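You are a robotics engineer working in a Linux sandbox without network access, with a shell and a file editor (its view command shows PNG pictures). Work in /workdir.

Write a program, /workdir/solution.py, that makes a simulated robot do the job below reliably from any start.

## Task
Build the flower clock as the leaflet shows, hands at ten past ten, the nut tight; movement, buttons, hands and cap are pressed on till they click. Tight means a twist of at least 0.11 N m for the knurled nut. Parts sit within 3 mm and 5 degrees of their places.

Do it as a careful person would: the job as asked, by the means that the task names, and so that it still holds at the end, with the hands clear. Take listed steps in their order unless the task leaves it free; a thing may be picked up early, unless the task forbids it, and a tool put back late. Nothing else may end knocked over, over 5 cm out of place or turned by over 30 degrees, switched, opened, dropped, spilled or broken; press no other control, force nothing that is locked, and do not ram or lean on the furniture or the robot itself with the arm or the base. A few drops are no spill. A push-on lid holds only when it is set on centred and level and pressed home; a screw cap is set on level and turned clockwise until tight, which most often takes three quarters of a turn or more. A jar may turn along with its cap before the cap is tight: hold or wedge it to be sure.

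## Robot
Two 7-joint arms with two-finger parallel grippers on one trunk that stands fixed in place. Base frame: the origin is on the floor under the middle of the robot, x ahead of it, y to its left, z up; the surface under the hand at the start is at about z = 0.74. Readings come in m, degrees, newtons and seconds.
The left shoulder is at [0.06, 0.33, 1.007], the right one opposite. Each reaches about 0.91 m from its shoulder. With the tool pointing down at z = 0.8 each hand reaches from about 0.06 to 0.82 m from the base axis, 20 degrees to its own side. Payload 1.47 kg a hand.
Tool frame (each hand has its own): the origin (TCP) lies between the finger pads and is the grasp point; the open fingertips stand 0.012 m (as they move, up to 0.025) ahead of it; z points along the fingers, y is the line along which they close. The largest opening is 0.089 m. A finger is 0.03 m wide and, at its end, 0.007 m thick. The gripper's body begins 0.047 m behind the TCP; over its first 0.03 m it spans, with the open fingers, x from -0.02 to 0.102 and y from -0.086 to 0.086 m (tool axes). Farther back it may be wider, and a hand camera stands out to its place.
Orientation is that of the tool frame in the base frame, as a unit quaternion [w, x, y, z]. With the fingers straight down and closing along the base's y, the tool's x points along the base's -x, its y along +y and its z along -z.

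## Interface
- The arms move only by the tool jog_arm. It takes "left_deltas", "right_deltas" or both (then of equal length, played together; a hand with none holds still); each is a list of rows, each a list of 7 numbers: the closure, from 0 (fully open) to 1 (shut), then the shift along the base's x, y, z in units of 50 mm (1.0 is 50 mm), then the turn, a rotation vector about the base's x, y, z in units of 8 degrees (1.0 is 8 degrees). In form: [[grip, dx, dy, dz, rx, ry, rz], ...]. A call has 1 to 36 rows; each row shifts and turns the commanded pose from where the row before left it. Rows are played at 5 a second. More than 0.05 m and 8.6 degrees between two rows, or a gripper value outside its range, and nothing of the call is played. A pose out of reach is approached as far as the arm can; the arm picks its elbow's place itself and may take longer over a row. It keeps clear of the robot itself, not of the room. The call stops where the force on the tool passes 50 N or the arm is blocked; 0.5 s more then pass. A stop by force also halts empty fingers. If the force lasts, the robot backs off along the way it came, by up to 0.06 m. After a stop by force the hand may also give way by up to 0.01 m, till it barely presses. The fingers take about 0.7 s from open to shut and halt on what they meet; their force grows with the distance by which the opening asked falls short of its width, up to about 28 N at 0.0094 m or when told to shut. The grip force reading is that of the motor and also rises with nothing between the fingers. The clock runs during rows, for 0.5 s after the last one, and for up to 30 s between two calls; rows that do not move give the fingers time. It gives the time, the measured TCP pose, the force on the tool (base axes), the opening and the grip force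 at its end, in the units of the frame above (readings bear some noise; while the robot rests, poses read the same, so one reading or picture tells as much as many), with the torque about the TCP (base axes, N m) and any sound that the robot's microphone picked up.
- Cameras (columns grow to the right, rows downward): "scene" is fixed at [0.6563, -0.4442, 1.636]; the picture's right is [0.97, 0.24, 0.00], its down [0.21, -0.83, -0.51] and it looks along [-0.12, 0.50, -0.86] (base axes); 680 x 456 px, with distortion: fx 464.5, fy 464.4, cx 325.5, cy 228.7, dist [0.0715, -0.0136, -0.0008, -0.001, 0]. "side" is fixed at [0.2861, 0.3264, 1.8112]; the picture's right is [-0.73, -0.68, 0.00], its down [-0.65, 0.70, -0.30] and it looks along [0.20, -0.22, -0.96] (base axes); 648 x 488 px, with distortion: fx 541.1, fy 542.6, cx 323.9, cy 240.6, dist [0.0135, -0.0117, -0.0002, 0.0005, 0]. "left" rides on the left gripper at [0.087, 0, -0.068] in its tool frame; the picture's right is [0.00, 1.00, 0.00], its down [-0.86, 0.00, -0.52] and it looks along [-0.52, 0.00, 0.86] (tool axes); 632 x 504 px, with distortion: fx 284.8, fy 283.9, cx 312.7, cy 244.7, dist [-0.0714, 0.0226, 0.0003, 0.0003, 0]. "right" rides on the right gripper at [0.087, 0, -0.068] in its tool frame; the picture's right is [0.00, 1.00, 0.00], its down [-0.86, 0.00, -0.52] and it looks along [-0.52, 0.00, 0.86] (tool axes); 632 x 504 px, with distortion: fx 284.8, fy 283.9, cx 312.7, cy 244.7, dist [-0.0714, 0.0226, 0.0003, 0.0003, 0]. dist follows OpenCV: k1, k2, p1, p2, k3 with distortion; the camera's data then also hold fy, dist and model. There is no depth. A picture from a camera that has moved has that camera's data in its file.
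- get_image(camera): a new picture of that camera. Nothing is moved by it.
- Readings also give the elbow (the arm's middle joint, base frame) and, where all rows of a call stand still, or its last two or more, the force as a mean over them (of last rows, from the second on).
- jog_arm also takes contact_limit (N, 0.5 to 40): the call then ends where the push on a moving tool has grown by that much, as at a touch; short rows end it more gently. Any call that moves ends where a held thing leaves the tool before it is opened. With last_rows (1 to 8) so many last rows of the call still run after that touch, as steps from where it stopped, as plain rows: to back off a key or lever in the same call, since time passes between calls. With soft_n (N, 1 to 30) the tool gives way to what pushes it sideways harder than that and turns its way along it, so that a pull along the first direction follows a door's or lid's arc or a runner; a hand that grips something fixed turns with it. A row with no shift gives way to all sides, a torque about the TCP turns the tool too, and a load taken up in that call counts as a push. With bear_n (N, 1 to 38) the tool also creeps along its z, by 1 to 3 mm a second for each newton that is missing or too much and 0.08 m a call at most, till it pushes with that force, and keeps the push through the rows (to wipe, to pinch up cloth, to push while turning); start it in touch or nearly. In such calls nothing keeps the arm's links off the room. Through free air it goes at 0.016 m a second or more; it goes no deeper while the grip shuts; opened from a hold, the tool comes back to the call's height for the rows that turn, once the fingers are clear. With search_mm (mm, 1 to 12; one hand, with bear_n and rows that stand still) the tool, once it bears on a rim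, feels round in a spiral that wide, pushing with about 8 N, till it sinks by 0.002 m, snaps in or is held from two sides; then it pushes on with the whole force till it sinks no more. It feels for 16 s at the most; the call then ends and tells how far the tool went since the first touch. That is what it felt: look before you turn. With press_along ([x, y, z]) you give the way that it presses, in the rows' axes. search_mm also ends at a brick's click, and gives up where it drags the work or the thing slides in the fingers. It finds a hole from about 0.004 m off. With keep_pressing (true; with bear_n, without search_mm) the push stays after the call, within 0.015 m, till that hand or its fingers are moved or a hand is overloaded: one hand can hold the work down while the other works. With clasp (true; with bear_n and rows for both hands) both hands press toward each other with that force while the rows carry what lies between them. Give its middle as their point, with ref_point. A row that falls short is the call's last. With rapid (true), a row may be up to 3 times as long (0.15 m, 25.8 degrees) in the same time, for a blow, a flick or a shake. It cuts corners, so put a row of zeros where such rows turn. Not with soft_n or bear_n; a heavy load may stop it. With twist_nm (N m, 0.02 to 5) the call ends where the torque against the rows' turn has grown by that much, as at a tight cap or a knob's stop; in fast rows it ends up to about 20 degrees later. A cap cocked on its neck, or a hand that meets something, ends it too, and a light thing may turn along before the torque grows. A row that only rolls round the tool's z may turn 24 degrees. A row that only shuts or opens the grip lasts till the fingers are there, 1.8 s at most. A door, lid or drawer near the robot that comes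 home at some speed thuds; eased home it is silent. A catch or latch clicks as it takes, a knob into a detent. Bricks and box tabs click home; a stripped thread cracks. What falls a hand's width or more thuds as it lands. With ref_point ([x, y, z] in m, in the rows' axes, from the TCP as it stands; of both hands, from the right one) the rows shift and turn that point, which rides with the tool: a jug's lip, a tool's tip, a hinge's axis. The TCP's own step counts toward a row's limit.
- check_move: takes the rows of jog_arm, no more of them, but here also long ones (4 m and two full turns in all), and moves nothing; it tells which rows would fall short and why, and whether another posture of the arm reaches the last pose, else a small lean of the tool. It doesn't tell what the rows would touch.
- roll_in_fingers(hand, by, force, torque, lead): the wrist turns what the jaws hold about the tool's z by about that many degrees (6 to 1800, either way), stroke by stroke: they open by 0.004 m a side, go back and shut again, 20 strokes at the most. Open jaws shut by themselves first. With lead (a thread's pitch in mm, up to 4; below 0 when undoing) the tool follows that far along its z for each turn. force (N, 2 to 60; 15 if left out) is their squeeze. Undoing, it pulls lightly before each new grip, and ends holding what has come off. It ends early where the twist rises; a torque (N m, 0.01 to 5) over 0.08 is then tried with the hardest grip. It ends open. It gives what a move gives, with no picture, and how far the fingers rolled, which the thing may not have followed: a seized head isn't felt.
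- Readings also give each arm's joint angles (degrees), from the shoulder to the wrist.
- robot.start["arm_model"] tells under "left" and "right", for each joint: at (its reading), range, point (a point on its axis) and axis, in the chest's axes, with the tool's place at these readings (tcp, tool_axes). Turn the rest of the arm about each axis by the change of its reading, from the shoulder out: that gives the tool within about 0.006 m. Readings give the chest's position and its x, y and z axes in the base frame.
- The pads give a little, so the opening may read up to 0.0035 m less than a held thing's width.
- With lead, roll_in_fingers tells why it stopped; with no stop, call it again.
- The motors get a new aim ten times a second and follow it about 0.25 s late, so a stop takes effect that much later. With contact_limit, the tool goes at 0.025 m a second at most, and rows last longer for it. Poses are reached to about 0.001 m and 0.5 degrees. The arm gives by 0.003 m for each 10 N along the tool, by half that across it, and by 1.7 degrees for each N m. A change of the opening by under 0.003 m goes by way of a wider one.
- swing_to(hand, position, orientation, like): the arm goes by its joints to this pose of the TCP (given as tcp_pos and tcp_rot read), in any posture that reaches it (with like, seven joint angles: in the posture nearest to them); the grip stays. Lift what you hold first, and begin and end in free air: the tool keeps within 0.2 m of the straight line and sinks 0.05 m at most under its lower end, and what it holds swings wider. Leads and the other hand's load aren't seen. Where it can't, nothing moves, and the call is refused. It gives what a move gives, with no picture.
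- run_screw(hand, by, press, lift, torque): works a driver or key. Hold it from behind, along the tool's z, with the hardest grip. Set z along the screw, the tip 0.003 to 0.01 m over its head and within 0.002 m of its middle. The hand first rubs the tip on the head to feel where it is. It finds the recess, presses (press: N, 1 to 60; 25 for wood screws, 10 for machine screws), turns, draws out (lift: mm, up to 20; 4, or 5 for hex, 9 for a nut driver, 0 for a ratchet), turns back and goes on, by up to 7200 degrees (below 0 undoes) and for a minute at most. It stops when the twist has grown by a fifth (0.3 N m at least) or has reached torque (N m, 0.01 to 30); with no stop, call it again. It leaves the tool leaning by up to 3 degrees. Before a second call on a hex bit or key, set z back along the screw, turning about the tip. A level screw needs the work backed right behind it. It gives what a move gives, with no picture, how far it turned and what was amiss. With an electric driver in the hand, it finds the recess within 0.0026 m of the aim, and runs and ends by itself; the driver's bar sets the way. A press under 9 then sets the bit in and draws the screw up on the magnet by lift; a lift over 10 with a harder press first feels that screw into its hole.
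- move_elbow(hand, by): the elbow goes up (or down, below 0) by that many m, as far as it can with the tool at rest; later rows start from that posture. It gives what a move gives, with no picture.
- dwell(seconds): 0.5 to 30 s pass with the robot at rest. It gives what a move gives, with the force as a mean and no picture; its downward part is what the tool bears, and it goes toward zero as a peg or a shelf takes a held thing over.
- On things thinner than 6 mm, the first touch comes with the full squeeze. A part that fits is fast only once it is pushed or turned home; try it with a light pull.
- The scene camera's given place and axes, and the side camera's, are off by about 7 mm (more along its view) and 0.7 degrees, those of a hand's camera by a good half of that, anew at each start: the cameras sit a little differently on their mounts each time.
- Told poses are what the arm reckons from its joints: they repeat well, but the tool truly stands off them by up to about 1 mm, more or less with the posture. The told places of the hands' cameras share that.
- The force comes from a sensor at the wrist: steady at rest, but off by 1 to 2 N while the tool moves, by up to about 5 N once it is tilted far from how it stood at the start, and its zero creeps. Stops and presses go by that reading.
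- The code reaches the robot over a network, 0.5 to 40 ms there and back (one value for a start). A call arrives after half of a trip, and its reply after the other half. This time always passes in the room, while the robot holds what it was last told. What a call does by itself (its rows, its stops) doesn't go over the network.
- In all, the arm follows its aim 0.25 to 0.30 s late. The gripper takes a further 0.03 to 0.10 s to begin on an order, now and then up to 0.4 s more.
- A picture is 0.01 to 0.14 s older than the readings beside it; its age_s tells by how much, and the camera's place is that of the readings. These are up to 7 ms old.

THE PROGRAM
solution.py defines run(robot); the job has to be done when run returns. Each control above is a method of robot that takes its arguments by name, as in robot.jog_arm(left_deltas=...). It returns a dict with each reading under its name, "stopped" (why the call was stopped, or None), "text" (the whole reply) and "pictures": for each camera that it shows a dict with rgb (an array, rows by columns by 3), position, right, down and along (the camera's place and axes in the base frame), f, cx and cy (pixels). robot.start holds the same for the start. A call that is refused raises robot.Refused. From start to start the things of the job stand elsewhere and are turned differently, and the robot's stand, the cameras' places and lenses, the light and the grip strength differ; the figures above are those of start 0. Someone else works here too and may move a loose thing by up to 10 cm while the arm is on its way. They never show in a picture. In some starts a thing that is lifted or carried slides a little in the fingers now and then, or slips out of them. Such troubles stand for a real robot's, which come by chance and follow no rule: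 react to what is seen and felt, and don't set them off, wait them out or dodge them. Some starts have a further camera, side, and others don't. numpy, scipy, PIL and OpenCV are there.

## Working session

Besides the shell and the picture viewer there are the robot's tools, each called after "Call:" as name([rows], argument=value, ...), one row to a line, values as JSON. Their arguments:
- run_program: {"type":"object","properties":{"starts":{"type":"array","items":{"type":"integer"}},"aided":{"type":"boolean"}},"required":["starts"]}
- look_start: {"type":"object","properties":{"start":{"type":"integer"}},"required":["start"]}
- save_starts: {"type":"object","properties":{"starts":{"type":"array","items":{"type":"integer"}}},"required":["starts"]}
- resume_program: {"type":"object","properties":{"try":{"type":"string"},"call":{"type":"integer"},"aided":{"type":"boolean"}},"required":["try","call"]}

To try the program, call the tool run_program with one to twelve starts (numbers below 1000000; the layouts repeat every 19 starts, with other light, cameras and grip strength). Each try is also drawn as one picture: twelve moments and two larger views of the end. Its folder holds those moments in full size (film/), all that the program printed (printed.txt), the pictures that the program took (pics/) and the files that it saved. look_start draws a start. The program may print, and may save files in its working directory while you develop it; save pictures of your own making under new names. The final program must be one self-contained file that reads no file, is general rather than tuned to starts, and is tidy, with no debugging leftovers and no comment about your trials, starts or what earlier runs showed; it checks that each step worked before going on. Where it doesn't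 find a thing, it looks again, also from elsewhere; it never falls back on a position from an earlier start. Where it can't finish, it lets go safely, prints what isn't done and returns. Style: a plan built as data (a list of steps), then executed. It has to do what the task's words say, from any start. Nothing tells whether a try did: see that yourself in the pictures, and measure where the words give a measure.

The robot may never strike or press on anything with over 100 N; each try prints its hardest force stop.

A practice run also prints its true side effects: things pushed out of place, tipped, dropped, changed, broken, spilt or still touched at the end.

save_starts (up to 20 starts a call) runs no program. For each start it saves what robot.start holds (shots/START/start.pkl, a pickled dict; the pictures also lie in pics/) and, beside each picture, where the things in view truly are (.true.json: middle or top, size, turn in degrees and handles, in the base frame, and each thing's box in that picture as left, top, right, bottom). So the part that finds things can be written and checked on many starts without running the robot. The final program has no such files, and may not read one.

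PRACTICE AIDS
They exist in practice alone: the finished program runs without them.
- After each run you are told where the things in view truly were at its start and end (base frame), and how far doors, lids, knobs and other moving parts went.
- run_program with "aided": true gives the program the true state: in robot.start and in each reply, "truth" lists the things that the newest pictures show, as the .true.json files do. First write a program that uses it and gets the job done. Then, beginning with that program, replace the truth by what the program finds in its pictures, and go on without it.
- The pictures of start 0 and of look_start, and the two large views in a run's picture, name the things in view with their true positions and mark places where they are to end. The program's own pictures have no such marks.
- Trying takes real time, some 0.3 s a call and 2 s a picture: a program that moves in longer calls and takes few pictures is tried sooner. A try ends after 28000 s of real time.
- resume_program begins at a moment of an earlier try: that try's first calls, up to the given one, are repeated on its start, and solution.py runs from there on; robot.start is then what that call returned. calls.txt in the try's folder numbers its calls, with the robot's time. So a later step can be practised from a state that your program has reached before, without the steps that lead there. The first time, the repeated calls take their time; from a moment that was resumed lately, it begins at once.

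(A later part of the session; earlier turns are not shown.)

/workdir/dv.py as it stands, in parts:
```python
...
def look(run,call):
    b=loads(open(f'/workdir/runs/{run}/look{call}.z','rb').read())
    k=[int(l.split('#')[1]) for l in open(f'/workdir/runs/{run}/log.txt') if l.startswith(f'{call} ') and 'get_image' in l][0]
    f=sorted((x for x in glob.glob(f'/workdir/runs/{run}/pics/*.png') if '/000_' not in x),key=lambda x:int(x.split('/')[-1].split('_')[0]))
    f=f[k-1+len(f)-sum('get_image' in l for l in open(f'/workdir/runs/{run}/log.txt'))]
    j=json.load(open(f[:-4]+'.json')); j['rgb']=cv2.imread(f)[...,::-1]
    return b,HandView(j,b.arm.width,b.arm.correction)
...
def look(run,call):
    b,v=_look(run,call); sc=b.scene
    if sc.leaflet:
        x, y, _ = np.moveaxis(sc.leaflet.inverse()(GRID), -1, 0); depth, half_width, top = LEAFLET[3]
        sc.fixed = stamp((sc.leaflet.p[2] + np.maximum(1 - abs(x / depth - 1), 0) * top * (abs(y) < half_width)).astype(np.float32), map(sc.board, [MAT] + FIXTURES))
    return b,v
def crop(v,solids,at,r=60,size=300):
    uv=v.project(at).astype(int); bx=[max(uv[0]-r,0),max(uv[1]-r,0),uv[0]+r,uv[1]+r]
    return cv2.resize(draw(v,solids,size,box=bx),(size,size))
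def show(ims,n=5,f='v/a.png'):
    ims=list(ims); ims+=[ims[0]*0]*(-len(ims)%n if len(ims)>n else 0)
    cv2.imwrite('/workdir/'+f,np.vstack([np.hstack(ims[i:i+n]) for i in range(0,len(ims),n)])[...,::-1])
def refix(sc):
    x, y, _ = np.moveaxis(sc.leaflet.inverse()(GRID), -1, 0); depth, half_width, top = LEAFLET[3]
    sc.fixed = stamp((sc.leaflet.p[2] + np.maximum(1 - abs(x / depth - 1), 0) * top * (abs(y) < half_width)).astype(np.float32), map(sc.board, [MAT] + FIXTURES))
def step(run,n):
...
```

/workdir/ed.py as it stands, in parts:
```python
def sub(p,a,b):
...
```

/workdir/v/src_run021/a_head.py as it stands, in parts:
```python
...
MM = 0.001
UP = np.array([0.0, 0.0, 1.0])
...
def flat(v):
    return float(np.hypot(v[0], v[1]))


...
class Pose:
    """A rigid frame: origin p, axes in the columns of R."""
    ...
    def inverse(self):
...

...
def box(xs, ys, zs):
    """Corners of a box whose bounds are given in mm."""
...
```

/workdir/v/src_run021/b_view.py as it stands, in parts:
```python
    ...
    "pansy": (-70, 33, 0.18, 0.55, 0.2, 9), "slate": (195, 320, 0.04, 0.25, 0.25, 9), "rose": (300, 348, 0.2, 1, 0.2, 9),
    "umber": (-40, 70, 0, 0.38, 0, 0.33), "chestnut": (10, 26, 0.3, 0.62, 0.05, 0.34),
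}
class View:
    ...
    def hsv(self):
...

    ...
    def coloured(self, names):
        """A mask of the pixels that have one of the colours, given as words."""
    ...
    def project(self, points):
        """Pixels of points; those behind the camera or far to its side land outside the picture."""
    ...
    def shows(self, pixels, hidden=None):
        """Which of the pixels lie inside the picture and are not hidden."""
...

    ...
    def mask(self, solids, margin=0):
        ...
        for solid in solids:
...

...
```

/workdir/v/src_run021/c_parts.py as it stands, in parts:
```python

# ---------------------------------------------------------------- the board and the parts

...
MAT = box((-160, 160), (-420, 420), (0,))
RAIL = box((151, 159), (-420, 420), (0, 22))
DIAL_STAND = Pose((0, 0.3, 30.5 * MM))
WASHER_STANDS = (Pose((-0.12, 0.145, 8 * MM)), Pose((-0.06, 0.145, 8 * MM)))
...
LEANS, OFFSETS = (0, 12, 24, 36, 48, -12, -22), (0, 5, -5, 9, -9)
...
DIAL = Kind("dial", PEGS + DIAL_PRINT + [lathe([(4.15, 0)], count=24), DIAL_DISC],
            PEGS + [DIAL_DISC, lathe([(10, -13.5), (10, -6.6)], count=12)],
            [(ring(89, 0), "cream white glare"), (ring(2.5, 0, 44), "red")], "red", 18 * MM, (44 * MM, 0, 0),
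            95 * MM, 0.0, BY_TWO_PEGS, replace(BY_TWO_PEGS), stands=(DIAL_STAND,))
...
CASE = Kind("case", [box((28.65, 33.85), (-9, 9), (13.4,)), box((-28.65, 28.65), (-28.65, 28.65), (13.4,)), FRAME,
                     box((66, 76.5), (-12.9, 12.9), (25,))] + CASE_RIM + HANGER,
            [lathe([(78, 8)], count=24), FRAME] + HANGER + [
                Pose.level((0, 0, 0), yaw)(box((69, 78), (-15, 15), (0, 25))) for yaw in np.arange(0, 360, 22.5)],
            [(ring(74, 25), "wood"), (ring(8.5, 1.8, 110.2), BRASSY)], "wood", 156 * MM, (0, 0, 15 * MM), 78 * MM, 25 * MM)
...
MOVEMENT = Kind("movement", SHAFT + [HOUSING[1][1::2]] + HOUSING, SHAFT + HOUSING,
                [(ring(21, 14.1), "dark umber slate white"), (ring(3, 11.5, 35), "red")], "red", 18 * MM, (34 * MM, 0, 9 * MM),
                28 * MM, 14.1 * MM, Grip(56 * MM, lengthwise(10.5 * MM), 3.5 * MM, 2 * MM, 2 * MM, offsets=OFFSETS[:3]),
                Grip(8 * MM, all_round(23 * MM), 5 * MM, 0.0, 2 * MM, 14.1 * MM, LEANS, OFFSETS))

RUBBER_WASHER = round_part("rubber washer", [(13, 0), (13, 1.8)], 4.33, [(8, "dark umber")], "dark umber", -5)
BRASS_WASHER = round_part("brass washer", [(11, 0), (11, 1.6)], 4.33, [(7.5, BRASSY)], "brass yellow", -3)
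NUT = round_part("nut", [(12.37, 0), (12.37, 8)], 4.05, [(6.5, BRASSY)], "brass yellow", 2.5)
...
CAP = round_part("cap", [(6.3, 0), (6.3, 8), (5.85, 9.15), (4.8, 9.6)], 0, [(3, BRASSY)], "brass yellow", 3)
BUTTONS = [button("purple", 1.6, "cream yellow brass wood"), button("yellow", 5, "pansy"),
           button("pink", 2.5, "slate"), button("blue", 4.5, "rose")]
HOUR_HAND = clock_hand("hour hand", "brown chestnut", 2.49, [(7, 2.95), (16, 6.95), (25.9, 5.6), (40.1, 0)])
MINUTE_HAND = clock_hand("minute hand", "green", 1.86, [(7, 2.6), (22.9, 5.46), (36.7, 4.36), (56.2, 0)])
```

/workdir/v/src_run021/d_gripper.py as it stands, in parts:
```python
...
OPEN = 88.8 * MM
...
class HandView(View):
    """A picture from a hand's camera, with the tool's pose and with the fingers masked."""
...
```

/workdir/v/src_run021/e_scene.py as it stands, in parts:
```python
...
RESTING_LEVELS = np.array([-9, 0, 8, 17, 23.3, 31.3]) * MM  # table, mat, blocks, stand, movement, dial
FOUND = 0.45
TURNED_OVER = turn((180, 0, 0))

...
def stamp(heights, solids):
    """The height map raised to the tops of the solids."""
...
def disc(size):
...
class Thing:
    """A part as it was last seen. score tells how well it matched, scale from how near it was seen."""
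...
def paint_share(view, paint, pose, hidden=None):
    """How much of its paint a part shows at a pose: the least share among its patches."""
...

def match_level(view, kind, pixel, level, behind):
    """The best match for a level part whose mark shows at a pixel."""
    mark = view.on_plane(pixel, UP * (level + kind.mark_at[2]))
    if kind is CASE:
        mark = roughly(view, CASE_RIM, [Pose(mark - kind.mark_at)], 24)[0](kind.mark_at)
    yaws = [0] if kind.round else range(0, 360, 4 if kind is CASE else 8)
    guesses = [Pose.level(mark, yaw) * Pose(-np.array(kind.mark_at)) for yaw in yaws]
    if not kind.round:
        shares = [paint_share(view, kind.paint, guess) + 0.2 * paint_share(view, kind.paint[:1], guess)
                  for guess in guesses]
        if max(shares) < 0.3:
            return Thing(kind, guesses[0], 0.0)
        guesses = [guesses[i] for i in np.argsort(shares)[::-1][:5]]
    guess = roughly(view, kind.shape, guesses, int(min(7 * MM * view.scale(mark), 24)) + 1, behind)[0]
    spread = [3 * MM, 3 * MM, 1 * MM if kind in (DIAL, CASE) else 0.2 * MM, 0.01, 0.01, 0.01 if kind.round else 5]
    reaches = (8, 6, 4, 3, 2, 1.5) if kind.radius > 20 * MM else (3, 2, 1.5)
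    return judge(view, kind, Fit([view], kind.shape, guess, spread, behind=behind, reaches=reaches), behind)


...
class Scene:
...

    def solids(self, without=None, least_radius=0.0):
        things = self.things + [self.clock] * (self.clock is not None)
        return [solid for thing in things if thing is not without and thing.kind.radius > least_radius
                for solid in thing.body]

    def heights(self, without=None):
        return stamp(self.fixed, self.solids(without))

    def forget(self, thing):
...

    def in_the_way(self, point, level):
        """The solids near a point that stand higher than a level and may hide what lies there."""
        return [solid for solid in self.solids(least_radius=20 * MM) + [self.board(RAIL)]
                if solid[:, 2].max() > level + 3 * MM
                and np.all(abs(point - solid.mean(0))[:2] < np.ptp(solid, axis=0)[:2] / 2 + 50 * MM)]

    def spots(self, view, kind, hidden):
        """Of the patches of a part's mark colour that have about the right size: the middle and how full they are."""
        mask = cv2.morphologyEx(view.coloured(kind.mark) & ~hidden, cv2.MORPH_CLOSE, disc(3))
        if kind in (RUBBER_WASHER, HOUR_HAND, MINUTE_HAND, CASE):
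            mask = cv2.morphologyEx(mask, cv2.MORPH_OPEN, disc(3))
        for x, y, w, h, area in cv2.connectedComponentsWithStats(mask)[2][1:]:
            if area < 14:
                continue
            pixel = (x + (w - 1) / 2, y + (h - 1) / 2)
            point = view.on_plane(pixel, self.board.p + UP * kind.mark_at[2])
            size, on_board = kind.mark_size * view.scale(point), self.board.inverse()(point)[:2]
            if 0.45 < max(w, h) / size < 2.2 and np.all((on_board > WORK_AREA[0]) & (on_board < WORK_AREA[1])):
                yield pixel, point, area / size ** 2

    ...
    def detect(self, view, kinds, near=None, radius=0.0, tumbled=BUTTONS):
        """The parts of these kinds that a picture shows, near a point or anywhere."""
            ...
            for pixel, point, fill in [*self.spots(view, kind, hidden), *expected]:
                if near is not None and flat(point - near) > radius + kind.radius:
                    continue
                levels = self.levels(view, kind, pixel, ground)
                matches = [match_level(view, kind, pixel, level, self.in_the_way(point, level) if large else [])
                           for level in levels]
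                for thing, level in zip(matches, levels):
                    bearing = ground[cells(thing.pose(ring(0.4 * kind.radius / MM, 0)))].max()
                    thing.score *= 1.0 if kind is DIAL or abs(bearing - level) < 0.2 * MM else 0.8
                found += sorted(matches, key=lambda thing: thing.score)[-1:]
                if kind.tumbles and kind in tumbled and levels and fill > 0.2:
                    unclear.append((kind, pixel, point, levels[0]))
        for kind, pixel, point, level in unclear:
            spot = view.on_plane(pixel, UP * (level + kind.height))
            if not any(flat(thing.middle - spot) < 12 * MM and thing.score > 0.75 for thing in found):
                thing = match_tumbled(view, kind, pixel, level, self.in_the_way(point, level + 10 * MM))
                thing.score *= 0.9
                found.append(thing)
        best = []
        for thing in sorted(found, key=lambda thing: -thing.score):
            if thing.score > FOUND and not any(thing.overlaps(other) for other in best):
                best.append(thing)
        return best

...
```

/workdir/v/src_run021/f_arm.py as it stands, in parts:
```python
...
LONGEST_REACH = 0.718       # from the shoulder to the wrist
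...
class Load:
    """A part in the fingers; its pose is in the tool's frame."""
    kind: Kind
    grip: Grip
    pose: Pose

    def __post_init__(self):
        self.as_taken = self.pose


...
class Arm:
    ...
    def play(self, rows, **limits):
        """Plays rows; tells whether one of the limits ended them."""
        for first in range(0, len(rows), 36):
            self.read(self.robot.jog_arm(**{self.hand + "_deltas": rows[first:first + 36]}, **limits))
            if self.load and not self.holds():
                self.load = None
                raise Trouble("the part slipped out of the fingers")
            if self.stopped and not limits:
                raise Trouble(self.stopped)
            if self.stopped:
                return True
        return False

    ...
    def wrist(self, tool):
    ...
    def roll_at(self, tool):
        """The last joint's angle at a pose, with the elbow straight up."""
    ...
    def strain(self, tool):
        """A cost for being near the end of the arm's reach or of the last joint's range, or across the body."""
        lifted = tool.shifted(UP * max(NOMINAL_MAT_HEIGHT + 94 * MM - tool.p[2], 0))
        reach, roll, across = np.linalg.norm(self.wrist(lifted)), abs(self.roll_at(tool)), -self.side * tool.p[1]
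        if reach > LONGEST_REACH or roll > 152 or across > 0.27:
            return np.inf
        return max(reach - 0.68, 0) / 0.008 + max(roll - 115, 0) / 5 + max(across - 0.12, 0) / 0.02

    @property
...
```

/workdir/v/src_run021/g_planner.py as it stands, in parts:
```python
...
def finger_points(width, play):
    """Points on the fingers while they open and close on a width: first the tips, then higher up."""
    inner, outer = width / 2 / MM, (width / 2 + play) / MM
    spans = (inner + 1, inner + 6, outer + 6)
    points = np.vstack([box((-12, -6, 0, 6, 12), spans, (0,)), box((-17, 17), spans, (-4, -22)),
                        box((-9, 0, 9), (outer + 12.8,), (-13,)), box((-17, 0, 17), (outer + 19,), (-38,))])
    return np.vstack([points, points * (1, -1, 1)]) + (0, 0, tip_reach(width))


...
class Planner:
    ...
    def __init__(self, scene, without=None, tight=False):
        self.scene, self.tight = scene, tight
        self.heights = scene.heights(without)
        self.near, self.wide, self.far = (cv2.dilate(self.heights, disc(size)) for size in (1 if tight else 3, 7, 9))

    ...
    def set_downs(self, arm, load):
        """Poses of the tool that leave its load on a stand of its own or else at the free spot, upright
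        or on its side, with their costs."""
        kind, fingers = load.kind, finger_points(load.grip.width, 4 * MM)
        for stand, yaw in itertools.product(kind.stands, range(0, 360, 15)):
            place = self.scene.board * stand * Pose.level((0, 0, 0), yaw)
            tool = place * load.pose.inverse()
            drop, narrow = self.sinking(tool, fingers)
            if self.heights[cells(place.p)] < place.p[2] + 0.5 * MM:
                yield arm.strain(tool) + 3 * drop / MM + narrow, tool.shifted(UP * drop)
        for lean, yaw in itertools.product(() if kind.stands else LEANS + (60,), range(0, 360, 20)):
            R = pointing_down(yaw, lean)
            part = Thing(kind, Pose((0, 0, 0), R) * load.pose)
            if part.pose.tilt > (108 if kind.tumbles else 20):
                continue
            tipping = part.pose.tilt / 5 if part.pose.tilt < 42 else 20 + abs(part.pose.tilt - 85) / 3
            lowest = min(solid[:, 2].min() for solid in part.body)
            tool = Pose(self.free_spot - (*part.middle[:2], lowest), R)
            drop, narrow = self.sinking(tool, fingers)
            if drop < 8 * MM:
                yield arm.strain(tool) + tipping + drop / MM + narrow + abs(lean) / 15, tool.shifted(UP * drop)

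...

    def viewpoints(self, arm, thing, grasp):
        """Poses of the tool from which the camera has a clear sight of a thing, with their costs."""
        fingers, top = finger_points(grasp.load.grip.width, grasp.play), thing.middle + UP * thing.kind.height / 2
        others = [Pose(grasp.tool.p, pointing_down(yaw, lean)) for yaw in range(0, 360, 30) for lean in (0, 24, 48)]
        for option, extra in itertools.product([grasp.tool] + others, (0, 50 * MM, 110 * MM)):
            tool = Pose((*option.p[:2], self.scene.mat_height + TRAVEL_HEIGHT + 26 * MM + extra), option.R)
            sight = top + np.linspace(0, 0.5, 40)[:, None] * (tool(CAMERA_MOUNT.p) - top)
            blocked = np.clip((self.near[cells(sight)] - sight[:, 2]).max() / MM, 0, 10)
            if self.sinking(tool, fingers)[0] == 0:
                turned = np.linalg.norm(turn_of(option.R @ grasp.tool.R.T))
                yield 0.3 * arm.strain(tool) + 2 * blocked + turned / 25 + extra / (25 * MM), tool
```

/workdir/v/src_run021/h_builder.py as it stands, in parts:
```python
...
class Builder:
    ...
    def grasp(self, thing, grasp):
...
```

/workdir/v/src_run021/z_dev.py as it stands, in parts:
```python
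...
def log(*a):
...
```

```bash
cd /workdir && cat > t50.py <<'E'
# dataset of detections (all small kinds, tumbled cap/nut) in run 021 pictures
from dv import *
import sys,re
from multiprocessing import Pool
CAPS={10:(728.5,114.2),12:(689.4,-35.5),6:(726.5,276.7),8:(530.8,231.3),16:(789.6,182.9),9:(690,95)}
SM=[RUBBER_WASHER,BRASS_WASHER,NUT,CAP,HOUR_HAND,MINUTE_HAND]+BUTTONS
def one(a):
    run,call,what=a
    try:
        b,v=look(run,call)
        b0=step(run,0)
        if 'survey' in what:
            b=b0; refix(b.scene)
            hand=what.split()[0]
            v=HandView(v.picture,v.width,(b.left if hand=='l' else b.right).correction)
        kinds=[k for k in SM if k in b.loose]
        t=time.process_time()
        found=b.scene.detect(v,kinds,tumbled=kinds)
        return run,call,what,[(x.kind.name,x.pose.p,x.pose.R,x.score,x.scale,x.dbg) for x in found],time.process_time()-t
    except Exception as e:
        import traceback; return run,call,what,traceback.format_exc(),0
if __name__=='__main__':
    jobs=[]
    for s in (6,8,9,10,11,12,14,16):
        run=f'021_start{s}'
        ls=[l.split(None,1) for l in open(f'runs/{run}/log.txt') if 'get_image' in l]
        sv=[(run,int(c),w) for c,w in ls if 'survey' in w and 'calib' not in w][:6]
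        ins=[(run,int(c),w) for c,w in ls if 'inspect' in w or 'find.' in w]
        jobs+=sv+ins[::max(1,len(ins)//14)]
    print(len(jobs))
    with Pool(2) as p: out=p.map(one,jobs,chunksize=4)
    pickle.dump(out,open('v/det50.pkl','wb'))
    print([o[3] for o in out if isinstance(o[3],str)][:1], np.mean([o[4] for o in out]))
E
grep get_image runs/021_start8/log.txt | head -12; time OMP_NUM_THREADS=1 python t50.py
```

```text
4 l survey.look_from.look get_image #1
6 l survey.look_from.look get_image #2
9 r survey.look_from.look get_image #3
11 r survey.look_from.look get_image #4
13 r survey.look_from.look get_image #5
15 r survey.look_from.look get_image #6
17 r survey.calibrate.look_from.look get_image #7
21 l survey.calibrate.look_from.look get_image #8
25 r take.inspect.look get_image #9
31 r bring.line_up.look get_image #10
34 r let_go.set_down.look get_image #11
43 r find_clock.look_from.look get_image #12
198
[] 0.5137322374393939
real	0m54.926s
user	1m46.002s
sys	0m1.868s
```

```bash
cd /workdir && cat > t51.py <<'E'
from dv import *
from t50 import CAPS,SM
K={k.name:k for k in SM}
NAME={'rubber washer':'rubber washer','brass washer':'brass washer','nut':'knurled nut'}
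def load(run,call,what):
    b,v=look(run,call)
    if 'survey' in what:
        b=step(run,0); refix(b.scene)
        v=HandView(v.picture,v.width,(b.left if what.split()[0]=='l' else b.right).correction)
    return b,v
def label(run,call,name,mid):
    s=int(run.split('start')[1])
    if name=='cap': 
        return None if s not in CAPS else flat(mid-np.array([*CAPS[s],0])*MM)<14*MM
    if 'hand' in name: return None
    T=pickle.load(open(f'runs/{run}/truth{call}.pk','rb'))
    n=NAME.get(name,name.replace(' button',' flower button'))
    return any(t['name']==n and flat(mid-t['centre'])<10*MM for t in T)
def feats(v,th):
    k=th.kind
    sil=v.mask(th.body)
    r=max(2,int(round(2.5*MM*th.scale)))
    inner=cv2.erode(sil,disc(3))>0
    a=cv2.dilate(sil,disc(2*r+1)); b=cv2.dilate(sil,disc(4*r+3))
    vis=v.hidden==0
    ringm=(b>0)&(a==0)&vis
    own=v.coloured(k.mark)
    own2=v.coloured(k.mark+' glare')
    inner&=vis
    pur=own2[inner].mean() if inner.any() else 0
    return pur, own[ringm].mean() if ringm.any() else 0, v.coloured('wood')[ringm].mean() if ringm.any() else 0, np.median(v.hsv[inner],0) if inner.any() else np.zeros(3)
if __name__=='__main__':
    rows=[]
    for run,call,what,found,_ in pickle.load(open('v/det50.pkl','rb')):
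        b,v=load(run,call,what)
        for name,p,R,score,scale,dbg in found:
            th=Thing(K[name],Pose(p,R),score,scale)
            rows.append((run,call,what,name,label(run,call,name,th.middle),th.middle,th.pose.tilt,score,scale,dbg,*feats(v,th),crop(v,[th.pose(s) for s in th.kind.shape],th.middle,int(max(18,1.8*th.kind.radius*scale)),110)))
    pickle.dump(rows,open('v/det51.pkl','wb'))
    for n in K:
        for lab in (True,False,None):
            r=[x for x in rows if x[3]==n and x[4] is not None and bool(x[4])==lab or x[3]==n and x[4] is None and lab is None]
            if r: print(n,lab,len(r),'score',np.percentile([x[7] for x in r],[5,25,50,75,95]).round(2),'pur',np.percentile([x[10] for x in r],[5,25,50,75,95]).round(2),'ring',np.percentile([x[11] for x in r],[5,25,50,75,95]).round(2))
E
OMP_NUM_THREADS=1 python t51.py
```

```text
rubber washer True 24 score [0.74 0.79 0.87 0.91 0.99] pur [0.79 0.81 0.83 0.87 0.89] ring [0.01 0.02 0.02 0.04 0.06]
rubber washer False 38 score [0.47 0.49 0.53 0.58 0.66] pur [0.31 0.46 0.6  0.7  0.78] ring [0.   0.05 0.09 0.14 0.37]
brass washer True 31 score [0.8  0.87 0.95 1.   1.  ] pur [0.79 0.85 0.88 0.89 0.92] ring [0.01 0.01 0.03 0.05 0.06]
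brass washer False 12 score [0.51 0.66 0.87 0.95 0.98] pur [0.63 0.96 1.   1.   1.  ] ring [0.   0.   0.01 0.16 0.32]
nut True 34 score [0.82 0.92 0.95 0.97 1.  ] pur [0.76 0.86 0.88 0.95 0.99] ring [0. 0. 0. 0. 0.]
nut False 21 score [0.46 0.55 0.6  0.74 0.81] pur [0.23 0.41 0.56 0.92 1.  ] ring [0.   0.   0.05 0.11 0.23]
cap True 26 score [0.62 0.78 0.88 0.93 0.99] pur [0.74 0.77 0.83 0.91 0.99] ring [0.   0.   0.   0.01 0.12]
cap False 71 score [0.46 0.51 0.56 0.71 0.82] pur [0.08 0.21 0.35 0.74 1.  ] ring [0.   0.   0.03 0.17 0.29]
cap None 27 score [0.53 0.59 0.79 0.92 0.95] pur [0.13 0.63 0.71 0.82 0.97] ring [0.   0.   0.   0.02 0.07]
hour hand None 63 score [0.56 0.79 0.87 0.92 0.96] pur [0.6  0.68 0.79 0.86 0.93] ring [0. 0. 0. 0. 0.]
minute hand None 54 score [0.68 0.86 0.9  0.93 0.95] pur [0.74 0.86 0.9  0.92 0.95] ring [0.01 0.03 0.04 0.06 0.1 ]
purple button True 161 score [0.56 0.66 0.77 0.91 0.99] pur [0.52 0.6  0.7  0.83 0.95] ring [0. 0. 0. 0. 0.]
purple button False 5 score [0.61 0.63 0.7  0.72 0.72] pur [0.85 0.85 0.87 0.89 0.91] ring [0. 0. 0. 0. 0.]
yellow button True 140 score [0.73 0.87 0.94 0.98 1.  ] pur [0.42 0.49 0.56 0.65 0.75] ring [0.   0.   0.   0.   0.01]
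pink button True 151 score [0.61 0.88 0.94 1.   1.  ] pur [0.47 0.64 0.71 0.78 0.85] ring [0. 0. 0. 0. 0.]
pink button False 1 score [0.86 0.86 0.86 0.86 0.86] pur [0.74 0.74 0.74 0.74 0.74] ring [0. 0. 0. 0. 0.]
blue button True 115 score [0.62 0.87 0.94 0.99 1.  ] pur [0.44 0.54 0.6  0.67 0.83] ring [0. 0. 0. 0. 0.]
blue button False 49 score [0.61 0.89 0.95 1.   1.  ] pur [0.48 0.54 0.59 0.65 0.75] ring [0. 0. 0. 0. 0.]
```

```bash
cd /workdir && cat > t52.py <<'E'
from dv import *
rows=pickle.load(open('v/det51.pkl','rb'))
def tile(x):
    im=x[-1].copy()
    cv2.putText(im,f'{x[3][:3]} {x[0][9:]} {x[7]:.2f}',(1,10),0,.36,(255,255,0),1)
    cv2.putText(im,f'p{x[10]:.1f} r{x[11]:.1f} t{x[6]:.0f}',(1,106),0,.36,(255,255,0),1)
    return im
sel=[x for x in rows if x[3]=='cap' and not x[4] and (x[10]>.6)]+[x for x in rows if x[3] in('nut','brass washer') and not x[4] and x[10]>.6]+[x for x in rows if x[3]=='rubber washer' and not x[4] and x[10]>.7]
print(len(sel))
show([tile(x) for x in sel][:96],12)
import collections
print(collections.Counter((x[0],tuple((x[5]*100).round().astype(int).tolist())) for x in rows if x[3]=='blue button' and not x[4]))
E
python t52.py
```

```text
74
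Counter({('021_start11', (75, -5, 75)): 12, ('021_start8', (52, -13, 75)): 8, ('021_start10', (39, -16, 75)): 8, ('021_start16', (64, -36, 75)): 4, ('021_start8', (52, -12, 75)): 3, ('021_start9', (47, 0, 75)): 3, ('021_start12', (54, -39, 75)): 2, ('021_start14', (35, -37, 75)): 2, ('021_start6', (47, 2, 75)): 1, ('021_start6', (47, 1, 75)): 1, ('021_start8', (41, 8, 74)): 1, ('021_start8', (52, -11, 75)): 1, ('021_start9', (47, 1, 75)): 1, ('021_start14', (34, -37, 75)): 1, ('021_start16', (64, -35, 76)): 1})
```

View /workdir/v/a.png

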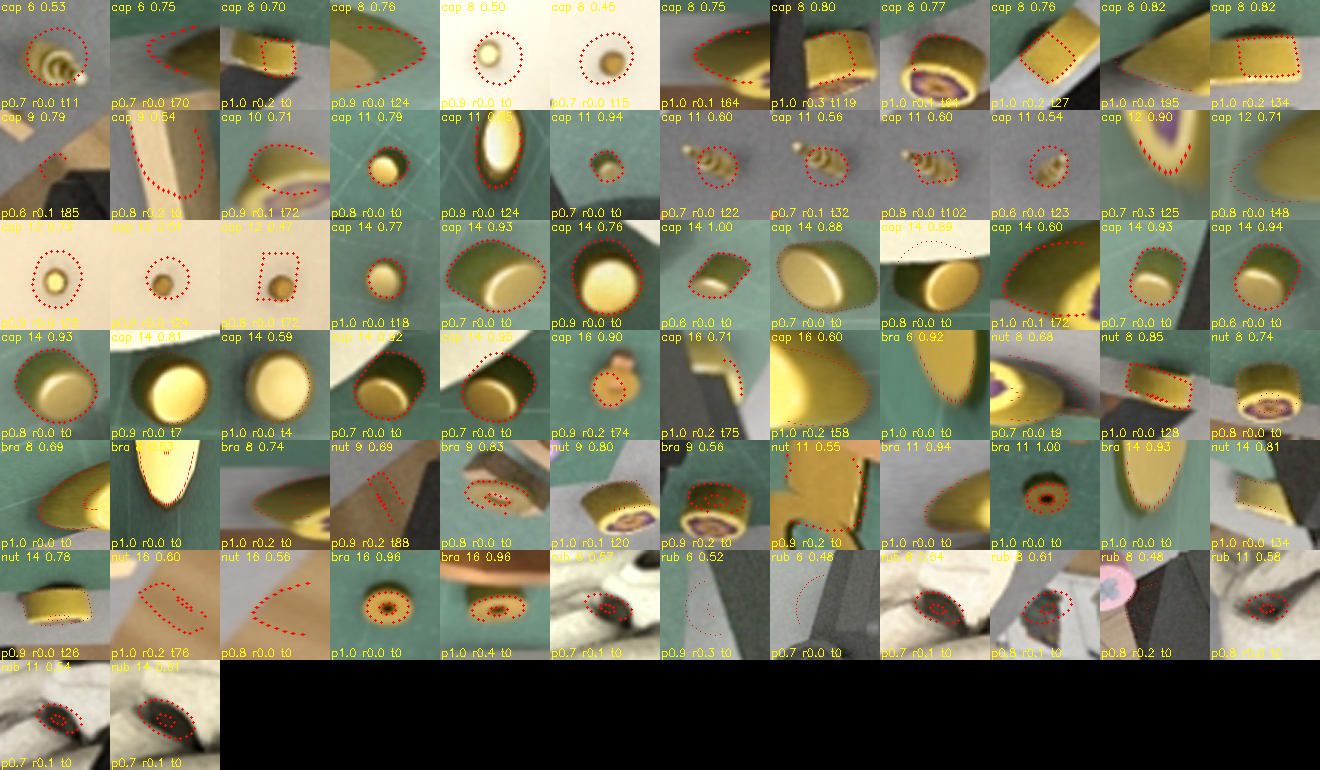

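```bash
cd /workdir && W=170 ./L 021_start12 "=== step 1 " 0 48 | tail -38; python --version
```

```text
 see_clock: True (542.4 20.8 749.5) y0.0 t0.1 [sup 0.80 n1144 b0.21]
 gap: 49.5 off (-0.4 -0.5 49.5)
60 110s r bring.feel 9r d(0.4 0.5 -31.8) cl2.0 -> (542.2 20.6 811.4) F[-0.3,0.2,-0.3] w25.9 g4.1 q28,49 STOP9 
61 111s r bring.shift 2r d(0.0 0.0 3.0) -> (542.3 20.5 814.4) F[0.3,0.4,-0.6] w25.9 g4.2 q28,49 
 see_load: True d(-0.7 -0.1 -0.3) t0.2 y-0.0 world (542.7 21.4 795.6) y-0.0 t0.5 [1.7,0.77,0.72,0.0]
 see_clock: True (542.7 20.8 749.4) y0.0 t0.1 [sup 0.77 n1158 b0.23]
 gap: 23.1 off (-0.0 0.6 23.1)
63 113s r settles.feel 14r d(0.0 -0.6 -22.6) cl2.0 -> (541.9 20.6 812.6) F[-0.3,0.3,-0.4] w25.9 g3.6 q28,49 STOP5 
 gap: 21.3 off (-0.3 0.6 21.3)
64 114s r wiggle.shift 2r d(-0.2 -0.1 -1.1) -> (541.9 20.5 811.5) F[0.1,0.3,0.1] w25.9 g4.2 q28,49 
65 121s r wiggle 32r d(-0.0 0.0 0.0) cl4.0 -> (542.0 20.0 811.3) F[0.0,0.6,-0.2] w25.9 g3.9 q28,49 
 gap: 20.0 off (-0.2 -0.0 20.0)
66 122s r settles.feel 11r d(0.0 0.0 -19.5) cl2.0 -> (542.1 20.3 805.1) F[0.3,0.1,-0.1] w25.6 g4.2 q27,49 STOP6 
 gap: 13.8 off (-0.2 0.3 13.8)
67 124s r caught 4r d(0.0 0.0 3.0) -> (542.2 20.3 808.4) F[0.2,0.4,-0.2] w25.6 g3.7 q27,49 
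 see_load: False d(0.1 -0.0 -2.8) t23.9 y-0.0 world (543.4 21.0 791.8) y-0.1 t23.8 [5.6,0.86,0.86,1.0]
 see_clock: True (543.3 21.1 749.2) y0.0 t0.1 [sup 0.76 n1148 b0.22]
69 126s r line_up.move 4r d(-6.8 -0.1 -1.5) a24 -> (534.8 20.2 807.2) F[0.5,0.4,-0.2] Tz-0.02 w25.9 g3.9 q13,78 
 see_load: False d(1.1 0.0 -3.3) t22.0 y-0.0 world (543.7 20.9 793.3) y-0.2 t1.6 [5.3,0.81,0.81,1.0]
 see_clock: True (543.7 20.8 749.6) y0.0 t0.1 [sup 0.83 n1009 b0.18]
 gap: 20.6 off (0.0 0.1 20.6)
71 128s r settles.feel 13r d(-0.0 -0.1 -20.2) cl2.0 -> (535.2 20.3 801.7) F[-0.1,0.6,-0.4] Tz-0.04 w25.9 g3.7 q12,78 STOP6 
 gap: 15.0 off (0.3 0.3 15.0)
72 128s r wiggle.shift 2r d(-0.2 -0.1 -1.1) -> (535.2 20.2 801.6) F[0.0,0.2,2.0] Tz-0.05 w25.9 g4.0 q12,78 
73 135s r wiggle 32r d(-0.0 -0.0 0.0) cl4.0 -> (534.1 18.9 801.8) F[0.8,1.1,0.7] Tz-0.02 w25.6 g3.9 q12,78 STOP30 the force on the tool change 
 gap: 15.1 off (-0.8 -1.1 15.1)
74 136s r settles.feel 9r d(0.0 0.0 -14.7) cl2.0 -> (534.1 18.9 801.9) F[1.0,1.1,0.1] Tz-0.04 w25.6 g3.4 q12,78 STOP2 
 gap: 15.2 off (-0.8 -1.1 15.2)
75 137s r caught 4r d(0.0 0.0 3.0) -> (534.0 18.9 804.8) F[-0.2,0.6,-0.4] Tz-0.03 w25.6 g4.2 q12,78 
 see_load: False d(1.3 0.0 -3.7) t20.2 y-0.0 world (542.9 19.8 791.4) y-0.2 t3.3 [5.2,0.77,0.77,1.0]
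 see_clock: True (542.6 20.1 749.5) y0.1 t0.1 [sup 0.82 n1023 b0.17]
77 139s r line_up.move 2r d(0.7 0.3 0.4) a3 -> (534.5 19.6 805.5) F[0.1,0.2,-0.2] w25.6 g3.7 q15,72 
 see_load: False d(0.7 0.0 -3.0) t21.8 y-0.0 world (542.2 20.4 790.7) y0.3 t1.4 [5.2,0.88,0.88,1.0]
 see_clock: True (542.7 20.0 749.5) y0.1 t0.1 [sup 0.81 n1046 b0.21]
 gap: 18.1 off (-0.5 0.4 18.1)
79 140s r settles.feel 11r d(0.5 -0.4 -17.6) cl2.0 -> (535.9 19.2 801.7) F[-0.1,0.5,0.3] w25.9 g4.0 q15,72 STOP5 
 gap: 14.3 off (0.9 -0.1 14.3)
80 142s r wiggle.shift 2r d(-0.2 -0.1 -1.1) -> (535.5 19.0 801.7) F[1.2,1.0,2.3] w25.9 g3.7 q15,72 
Python 3.13.15
```

```bash
cd /workdir && for r in runs/019_* runs/020_* runs/021_*; do echo "$r: $(grep -v '^sim\|^Not done\|^The clock' $r/printed.txt | cut -c1-60 | sed 's/ out of the fingers//; s/ in the fingers//; s/the part //; s/ button//' | uniq -c | awk '{$1=$1};1' | head -7 | tr '\n' ';')"; done; grep -h "inspect.*-> None" runs/02[01]_*/log.txt | awk '{print $3,$4}' | sed 's/ (.*//' | sort | uniq -c
```

```text
runs/019_start0: 
runs/019_start2: 1 dial: slipped;1 brass washer: stopped in row 4 (left hand): the held thing l;5 brass washer: the fingers did not close on the part;
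runs/019_start3: 1 yellow at 1: the yellow button at 1 did not click;1 yellow at 1: slipped;2 yellow at 1: the yellow button at 1 did not click;1 hour hand: the fingers did not close on the part;1 minute hand: it is not seen in its place;5 minute hand: the fingers did not close on the part;
runs/019_start5: 1 movement: the movement does not sit right;1 movement: it found no way there; nothing moved;1 movement: slipped;1 pink at 2: the pink button at 2 did not click;6 pink at 6: it found no way there; nothing moved;3 it found no way there; nothing moved;
runs/020_start0: 1 first the fingers did not close on the part;1 brass 0 2.5 stopped in row 4 (left hand): the held thing lef;1 brass 3 2.5 stopped in row 4 (left hand): the held thing lef;1 brass 0 5 stopped in row 4 (left hand): the held thing left;1 brass 3 5 w17.2 g1.4 F8.0 lifted w16.4 g0.2 False (0.0 0.0 0;1 brass 6 9 w12.8 g1.0 F10.7 lifted w12.8 g0.1 False (0.0 0.0;1 rubbe 0 2.5 w23.9 g0.0 F4.1 lifted w23.5 g0.1 False (0.0 0.0;
runs/020_start1: 1 first the fingers did not close on the part;1 brass 0 2.5 w19.1 g0.6 F5.3 lifted w19.1 g0.0 False (0.0 0.0;1 brass 3 2.5 stopped in row 4 (left hand): the held thing lef;1 brass 0 5 stopped in row 2 (left hand): the held thing left;1 brass 3 5 stopped in row 5 (left hand): the held thing left;1 brass 6 9 stopped in row 4 (left hand): the held thing left;1 rubbe 0 2.5 w23.7 g0.0 F3.6 lifted w23.7 g0.1 False (0.0 0.0;
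runs/020_start4: 1 first slipped;1 brass 0 2.5 w21.6 g6.7 F0.4 lifted w21.6 g6.8 True (0.1 0.1;1 brass 3 2.5 w17.6 g1.3 F5.9 lifted w19.3 g0.1 False (0.0 0.0;1 brass 0 5 w15.7 g0.5 F3.4 lifted w16.8 g0.0 False (0.0 0.0 0;1 brass 3 5 w16.8 g0.4 F5.6 lifted w16.5 g0.0 False (0.0 0.0 0;1 brass 6 9 w12.9 g0.1 F7.3 lifted w12.9 g0.1 False (0.0 0.0 0;1 rubbe 0 2.5 w23.2 g0.1 F4.1 lifted w23.2 g0.1 False (0.0 0.0;
runs/020_start7: 1 first the fingers did not close on the part;1 brass 0 2.5 stopped in row 3 (left hand): the held thing lef;1 brass 3 2.5 stopped in row 4 (left hand): the held thing lef;1 brass 0 5 stopped in row 2 (left hand): the held thing left;1 brass 3 5 w17.2 g1.4 F7.7 lifted w16.9 g0.1 False (0.0 0.0 0;1 brass 6 9 w13.3 g0.1 F9.7 lifted w13.3 g0.2 False (0.0 0.0 0;1 rubbe 0 2.5 w23.9 g1.8 F3.3 lifted w23.7 g0.1 False (0.0 0.0;
runs/021_start10: 1 purple at 12: the purple button cannot be reached;
runs/021_start11: 8 movement: the movement could not be taken;
runs/021_start12: 2 rubber washer: the rubber washer would not go on;
runs/021_start14: 1 purple at 4: the fingers did not close on the part;2 pink at 10: the arm fell short;8 hour hand: the hour hand cannot be reached;
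runs/021_start16: 1 yellow at 5: the yellow button has slid in the finger;1 blue at 7: the fingers did not close on the part;2 pink at 10: the fingers met something over the pink b;8 hour hand: the hour hand cannot be reached;
runs/021_start6: 4 movement: the fingers met something over the movement;1 purple at 4: slipped;1 purple at 8: slipped;
runs/021_start8: 1 movement: the movement has slid;1 purple at 8: the fingers met something over the purpl;8 hour hand: the hour hand cannot be reached;
runs/021_start9: 1 nut: it is not seen in its place;5 cap: the cap cannot be reached;3 cap: the arm fell short;
      1 blue button
     10 cap
      5 dial
    113 movement
      1 purple button
```

```bash
cd /workdir && cat > e1.py <<'E'
from ed import sub
B,C,E_,F,G,H='src/b_view.py','src/c_parts.py','src/e_scene.py','src/f_arm.py','src/g_planner.py','src/h_builder.py'
sub(B,'''"umber": (-40, 70, 0, 0.38, 0, 0.33), "chestnut": (10, 26, 0.3, 0.62, 0.05, 0.34),''','''"umber": (-40, 70, 0, 0.38, 0, 0.33), "chestnut": (10, 26, 0.3, 0.62, 0.05, 0.34), "grey": (0, 360, 0, 0.17, 0, 9),''')
sub(C,'"dark umber slate white"','"grey umber slate"')
sub(C,'0.0, 2 * MM, 14.1 * MM, LEANS, OFFSETS))','0.0, 2 * MM, 16.2 * MM, LEANS, OFFSETS))')
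sub(E_,'FOUND = 0.45\n','FOUND, SURE = 0.45, 0.7      # scores of a match\n')
sub(E_,'''def match_level(''','''def distinctness(view, thing, hidden):
    """How well a small part stands out as a whole: inside the picture and, if it is of one colour,
    filled with that colour and not surrounded by it."""
    kind, middle = thing.kind, Pose(thing.middle)
    if view.shows(view.project(np.vstack(thing.body)), np.zeros_like(hidden)).mean() < 0.8:
        return 0.0
    if kind in BUTTONS or not kind.round:
        return 1.0
    outline = view.outline(thing.body)[0] - middle.p
    filled = paint_share(view, [(np.vstack([0.55 * outline, 0.8 * outline]), kind.mark + " glare")], middle, hidden)
    spilt = paint_share(view, [(np.vstack([1.4 * outline, 1.6 * outline]), kind.mark)], middle, hidden)
    return min(1.0, filled / 0.75) * min(1.0, 1.08 - spilt)


def match_level(''')
sub(E_,'''    def solids(self, without=None, least_radius=0.0):
        things = self.things + [self.clock] * (self.clock is not None)
        return [solid for thing in things if thing is not without and thing.kind.radius > least_radius
                for solid in thing.body]

    def heights(self, without=None):
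        return stamp(self.fixed, self.solids(without))
''','''    def solids(self, without=None, least_radius=0.0, least_score=0.0):
        things = [thing for thing in self.things if thing.score > least_score] + [self.clock] * (self.clock is not None)
        return [solid for thing in things if thing is not without and thing.kind.radius > least_radius
                for solid in thing.body]
''')
sub(E_,'''        mask = cv2.morphologyEx(view.coloured(kind.mark) & ~hidden, cv2.MORPH_CLOSE, disc(3))
        if kind in (RUBBER_WASHER, HOUR_HAND, MINUTE_HAND, CASE):
            mask = cv2.morphologyEx(mask, cv2.MORPH_OPEN, disc(3))
        for x, y, w, h, area in cv2.connectedComponentsWithStats(mask)[2][1:]:
''','''        mask = cv2.morphologyEx(view.coloured(kind.mark) & ~hidden, cv2.MORPH_CLOSE, disc(3))
        if kind in (RUBBER_WASHER, HOUR_HAND, MINUTE_HAND, CASE):
            mask = cv2.morphologyEx(mask, cv2.MORPH_OPEN, disc(3))
        patches = [cv2.connectedComponentsWithStats(mask & ~rail)[2][1:] for rail in (hidden, self.rail_mask(view))]
        for x, y, w, h, area in np.unique(np.vstack(patches), axis=0):
''')
sub(E_,'''    def spots(self, view, kind, hidden):''','''    def rail_mask(self, view):
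        return view.mask([self.board(solid) for solid in RAIL], 1)

    def spots(self, view, kind, hidden):''')
sub(C,'''RAIL = box((151, 159), (-420, 420), (0, 22))
''','''RAIL = box((151, 159), (-420, 420), (0, 22))
''')
sub(E_,'''        return view.mask([self.board(solid) for solid in RAIL], 1)''','''        return view.mask([self.board(box((151, 159), (y, y + 70), (0, 22))) for y in range(-420, 420, 70)], 1)''')
sub(E_,'''                    thing.score *= 1.0 if kind is DIAL or abs(bearing - level) < 0.2 * MM else 0.8
''','''                    thing.score *= 1.0 if kind is DIAL or abs(bearing - level) < 0.2 * MM else 0.8
                    thing.score *= 0.85 if kind.stands and not self.on_stand(thing) else 1.0
''')
sub(E_,'''        best = []
        for thing in sorted(found''','''        for thing in found:
            if thing.kind.radius < 20 * MM and thing.score > FOUND:
                thing.score *= distinctness(view, thing, view.hidden | self.rail_mask(view))
        best = []
        for thing in sorted(found''')
sub(E_,'''    def in_the_way(self''','''    def on_stand(self, thing):
        return any(flat(self.board(stand.p) - thing.pose.p) < max(thing.kind.radius / 2, 15 * MM) for stand in thing.kind.stands)

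    def in_the_way(self''')
sub(G,'''self.heights = scene.heights(without)''','''self.heights = stamp(scene.fixed, scene.solids(without, least_score=SURE if tight else 0))''')
sub(G,'''box((-17, 17), spans, (-4, -22)),''','''box((-17, 17), spans, (-4, -13, -22, -31, -41)),''')
sub(G,'''            tool = place * load.pose.inverse()
            drop, narrow''','''            tool = place * Pose(load.pose.p, load.as_taken.R).inverse()
            drop, narrow''')
sub(G,'''    def viewpoints(self, arm, thing, grasp):
        """Poses of the tool from which the camera has a clear sight of a thing, with their costs."""
        fingers, top = finger_points(grasp.load.grip.width, grasp.play), thing.middle + UP * thing.kind.height / 2
''','''    def viewpoints(self, arm, thing, grasp):
        """Poses of the open tool from which the camera has a clear sight of a thing, with their costs."""
        fingers, top = finger_points(OPEN, 0), thing.middle + UP * thing.kind.height / 2
''')
sub(F,'''        reach, roll, across = np.linalg.norm(self.wrist(lifted)), abs(self.roll_at(tool)), -self.side * tool.p[1]
        if reach > LONGEST_REACH or roll > 152 or across > 0.27:
            return np.inf
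        return max(reach - 0.68, 0) / 0.008 + max(roll - 115, 0) / 5 + max(across - 0.12, 0) / 0.02
''','''        reach, radius = np.linalg.norm(self.wrist(lifted)), flat(self.wrist(tool))
        roll, across = abs(self.roll_at(tool)), -self.side * tool.p[1]
        if reach > LONGEST_REACH or radius < 0.2 or roll > 152 or across > 0.27:
            return np.inf
        return (max(reach - 0.68, 0) / 0.008 + max(0.25 - radius, 0) / 0.008 + max(roll - 115, 0) / 5
                + max(across - 0.12, 0) / 0.02)
''')
sub(F,'''near the end of the arm's reach or''','''near either end of the arm's reach or''')
E
PYTHONPATH=. python e1.py && grep -n "heights(" src/*.py fake.py; OMP_NUM_THREADS=1 python t50.py && OMP_NUM_THREADS=1 python t51.py | cut -c1-75
```

```text
198
[] 0.5259765919646466
rubber washer True 24 score [0.74 0.79 0.87 0.91 0.99] pur [0.79 0.81 0.83 
rubber washer False 6 score [0.45 0.46 0.46 0.51 0.64] pur [0.36 0.69 0.72 
brass washer True 33 score [0.79 0.84 0.94 1.   1.  ] pur [0.8  0.85 0.88 0
brass washer False 3 score [0.48 0.49 0.51 0.53 0.54] pur [0.76 0.85 0.96 0
nut True 35 score [0.83 0.93 0.95 0.97 1.  ] pur [0.76 0.85 0.87 0.94 0.99]
nut False 8 score [0.49 0.66 0.74 0.79 0.83] pur [0.76 0.9  0.97 1.   1.  ]
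cap True 35 score [0.65 0.8  0.88 0.94 1.  ] pur [0.74 0.8  0.85 0.89 0.98]
cap False 13 score [0.46 0.47 0.52 0.65 0.74] pur [0.54 0.71 0.89 1.   1.  
cap None 20 score [0.49 0.6  0.79 0.82 0.9 ] pur [0.65 0.7  0.74 0.83 0.98]
hour hand None 61 score [0.56 0.79 0.87 0.93 0.96] pur [0.6  0.68 0.79 0.85
minute hand None 54 score [0.68 0.86 0.9  0.93 0.95] pur [0.74 0.85 0.89 0.
purple button True 149 score [0.57 0.66 0.76 0.91 0.99] pur [0.52 0.6  0.69
purple button False 4 score [0.61 0.63 0.68 0.72 0.72] pur [0.85 0.85 0.87 
yellow button True 131 score [0.72 0.86 0.94 0.98 1.  ] pur [0.42 0.49 0.55
yellow button False 1 score [0.5 0.5 0.5 0.5 0.5] pur [0.48 0.48 0.48 0.48 
pink button True 140 score [0.62 0.88 0.95 1.   1.  ] pur [0.48 0.65 0.72 0
pink button False 1 score [0.86 0.86 0.86 0.86 0.86] pur [0.74 0.74 0.74 0.
blue button True 106 score [0.62 0.87 0.94 0.98 1.  ] pur [0.41 0.54 0.58 0
blue button False 44 score [0.77 0.91 0.97 1.   1.  ] pur [0.49 0.54 0.59 0
```

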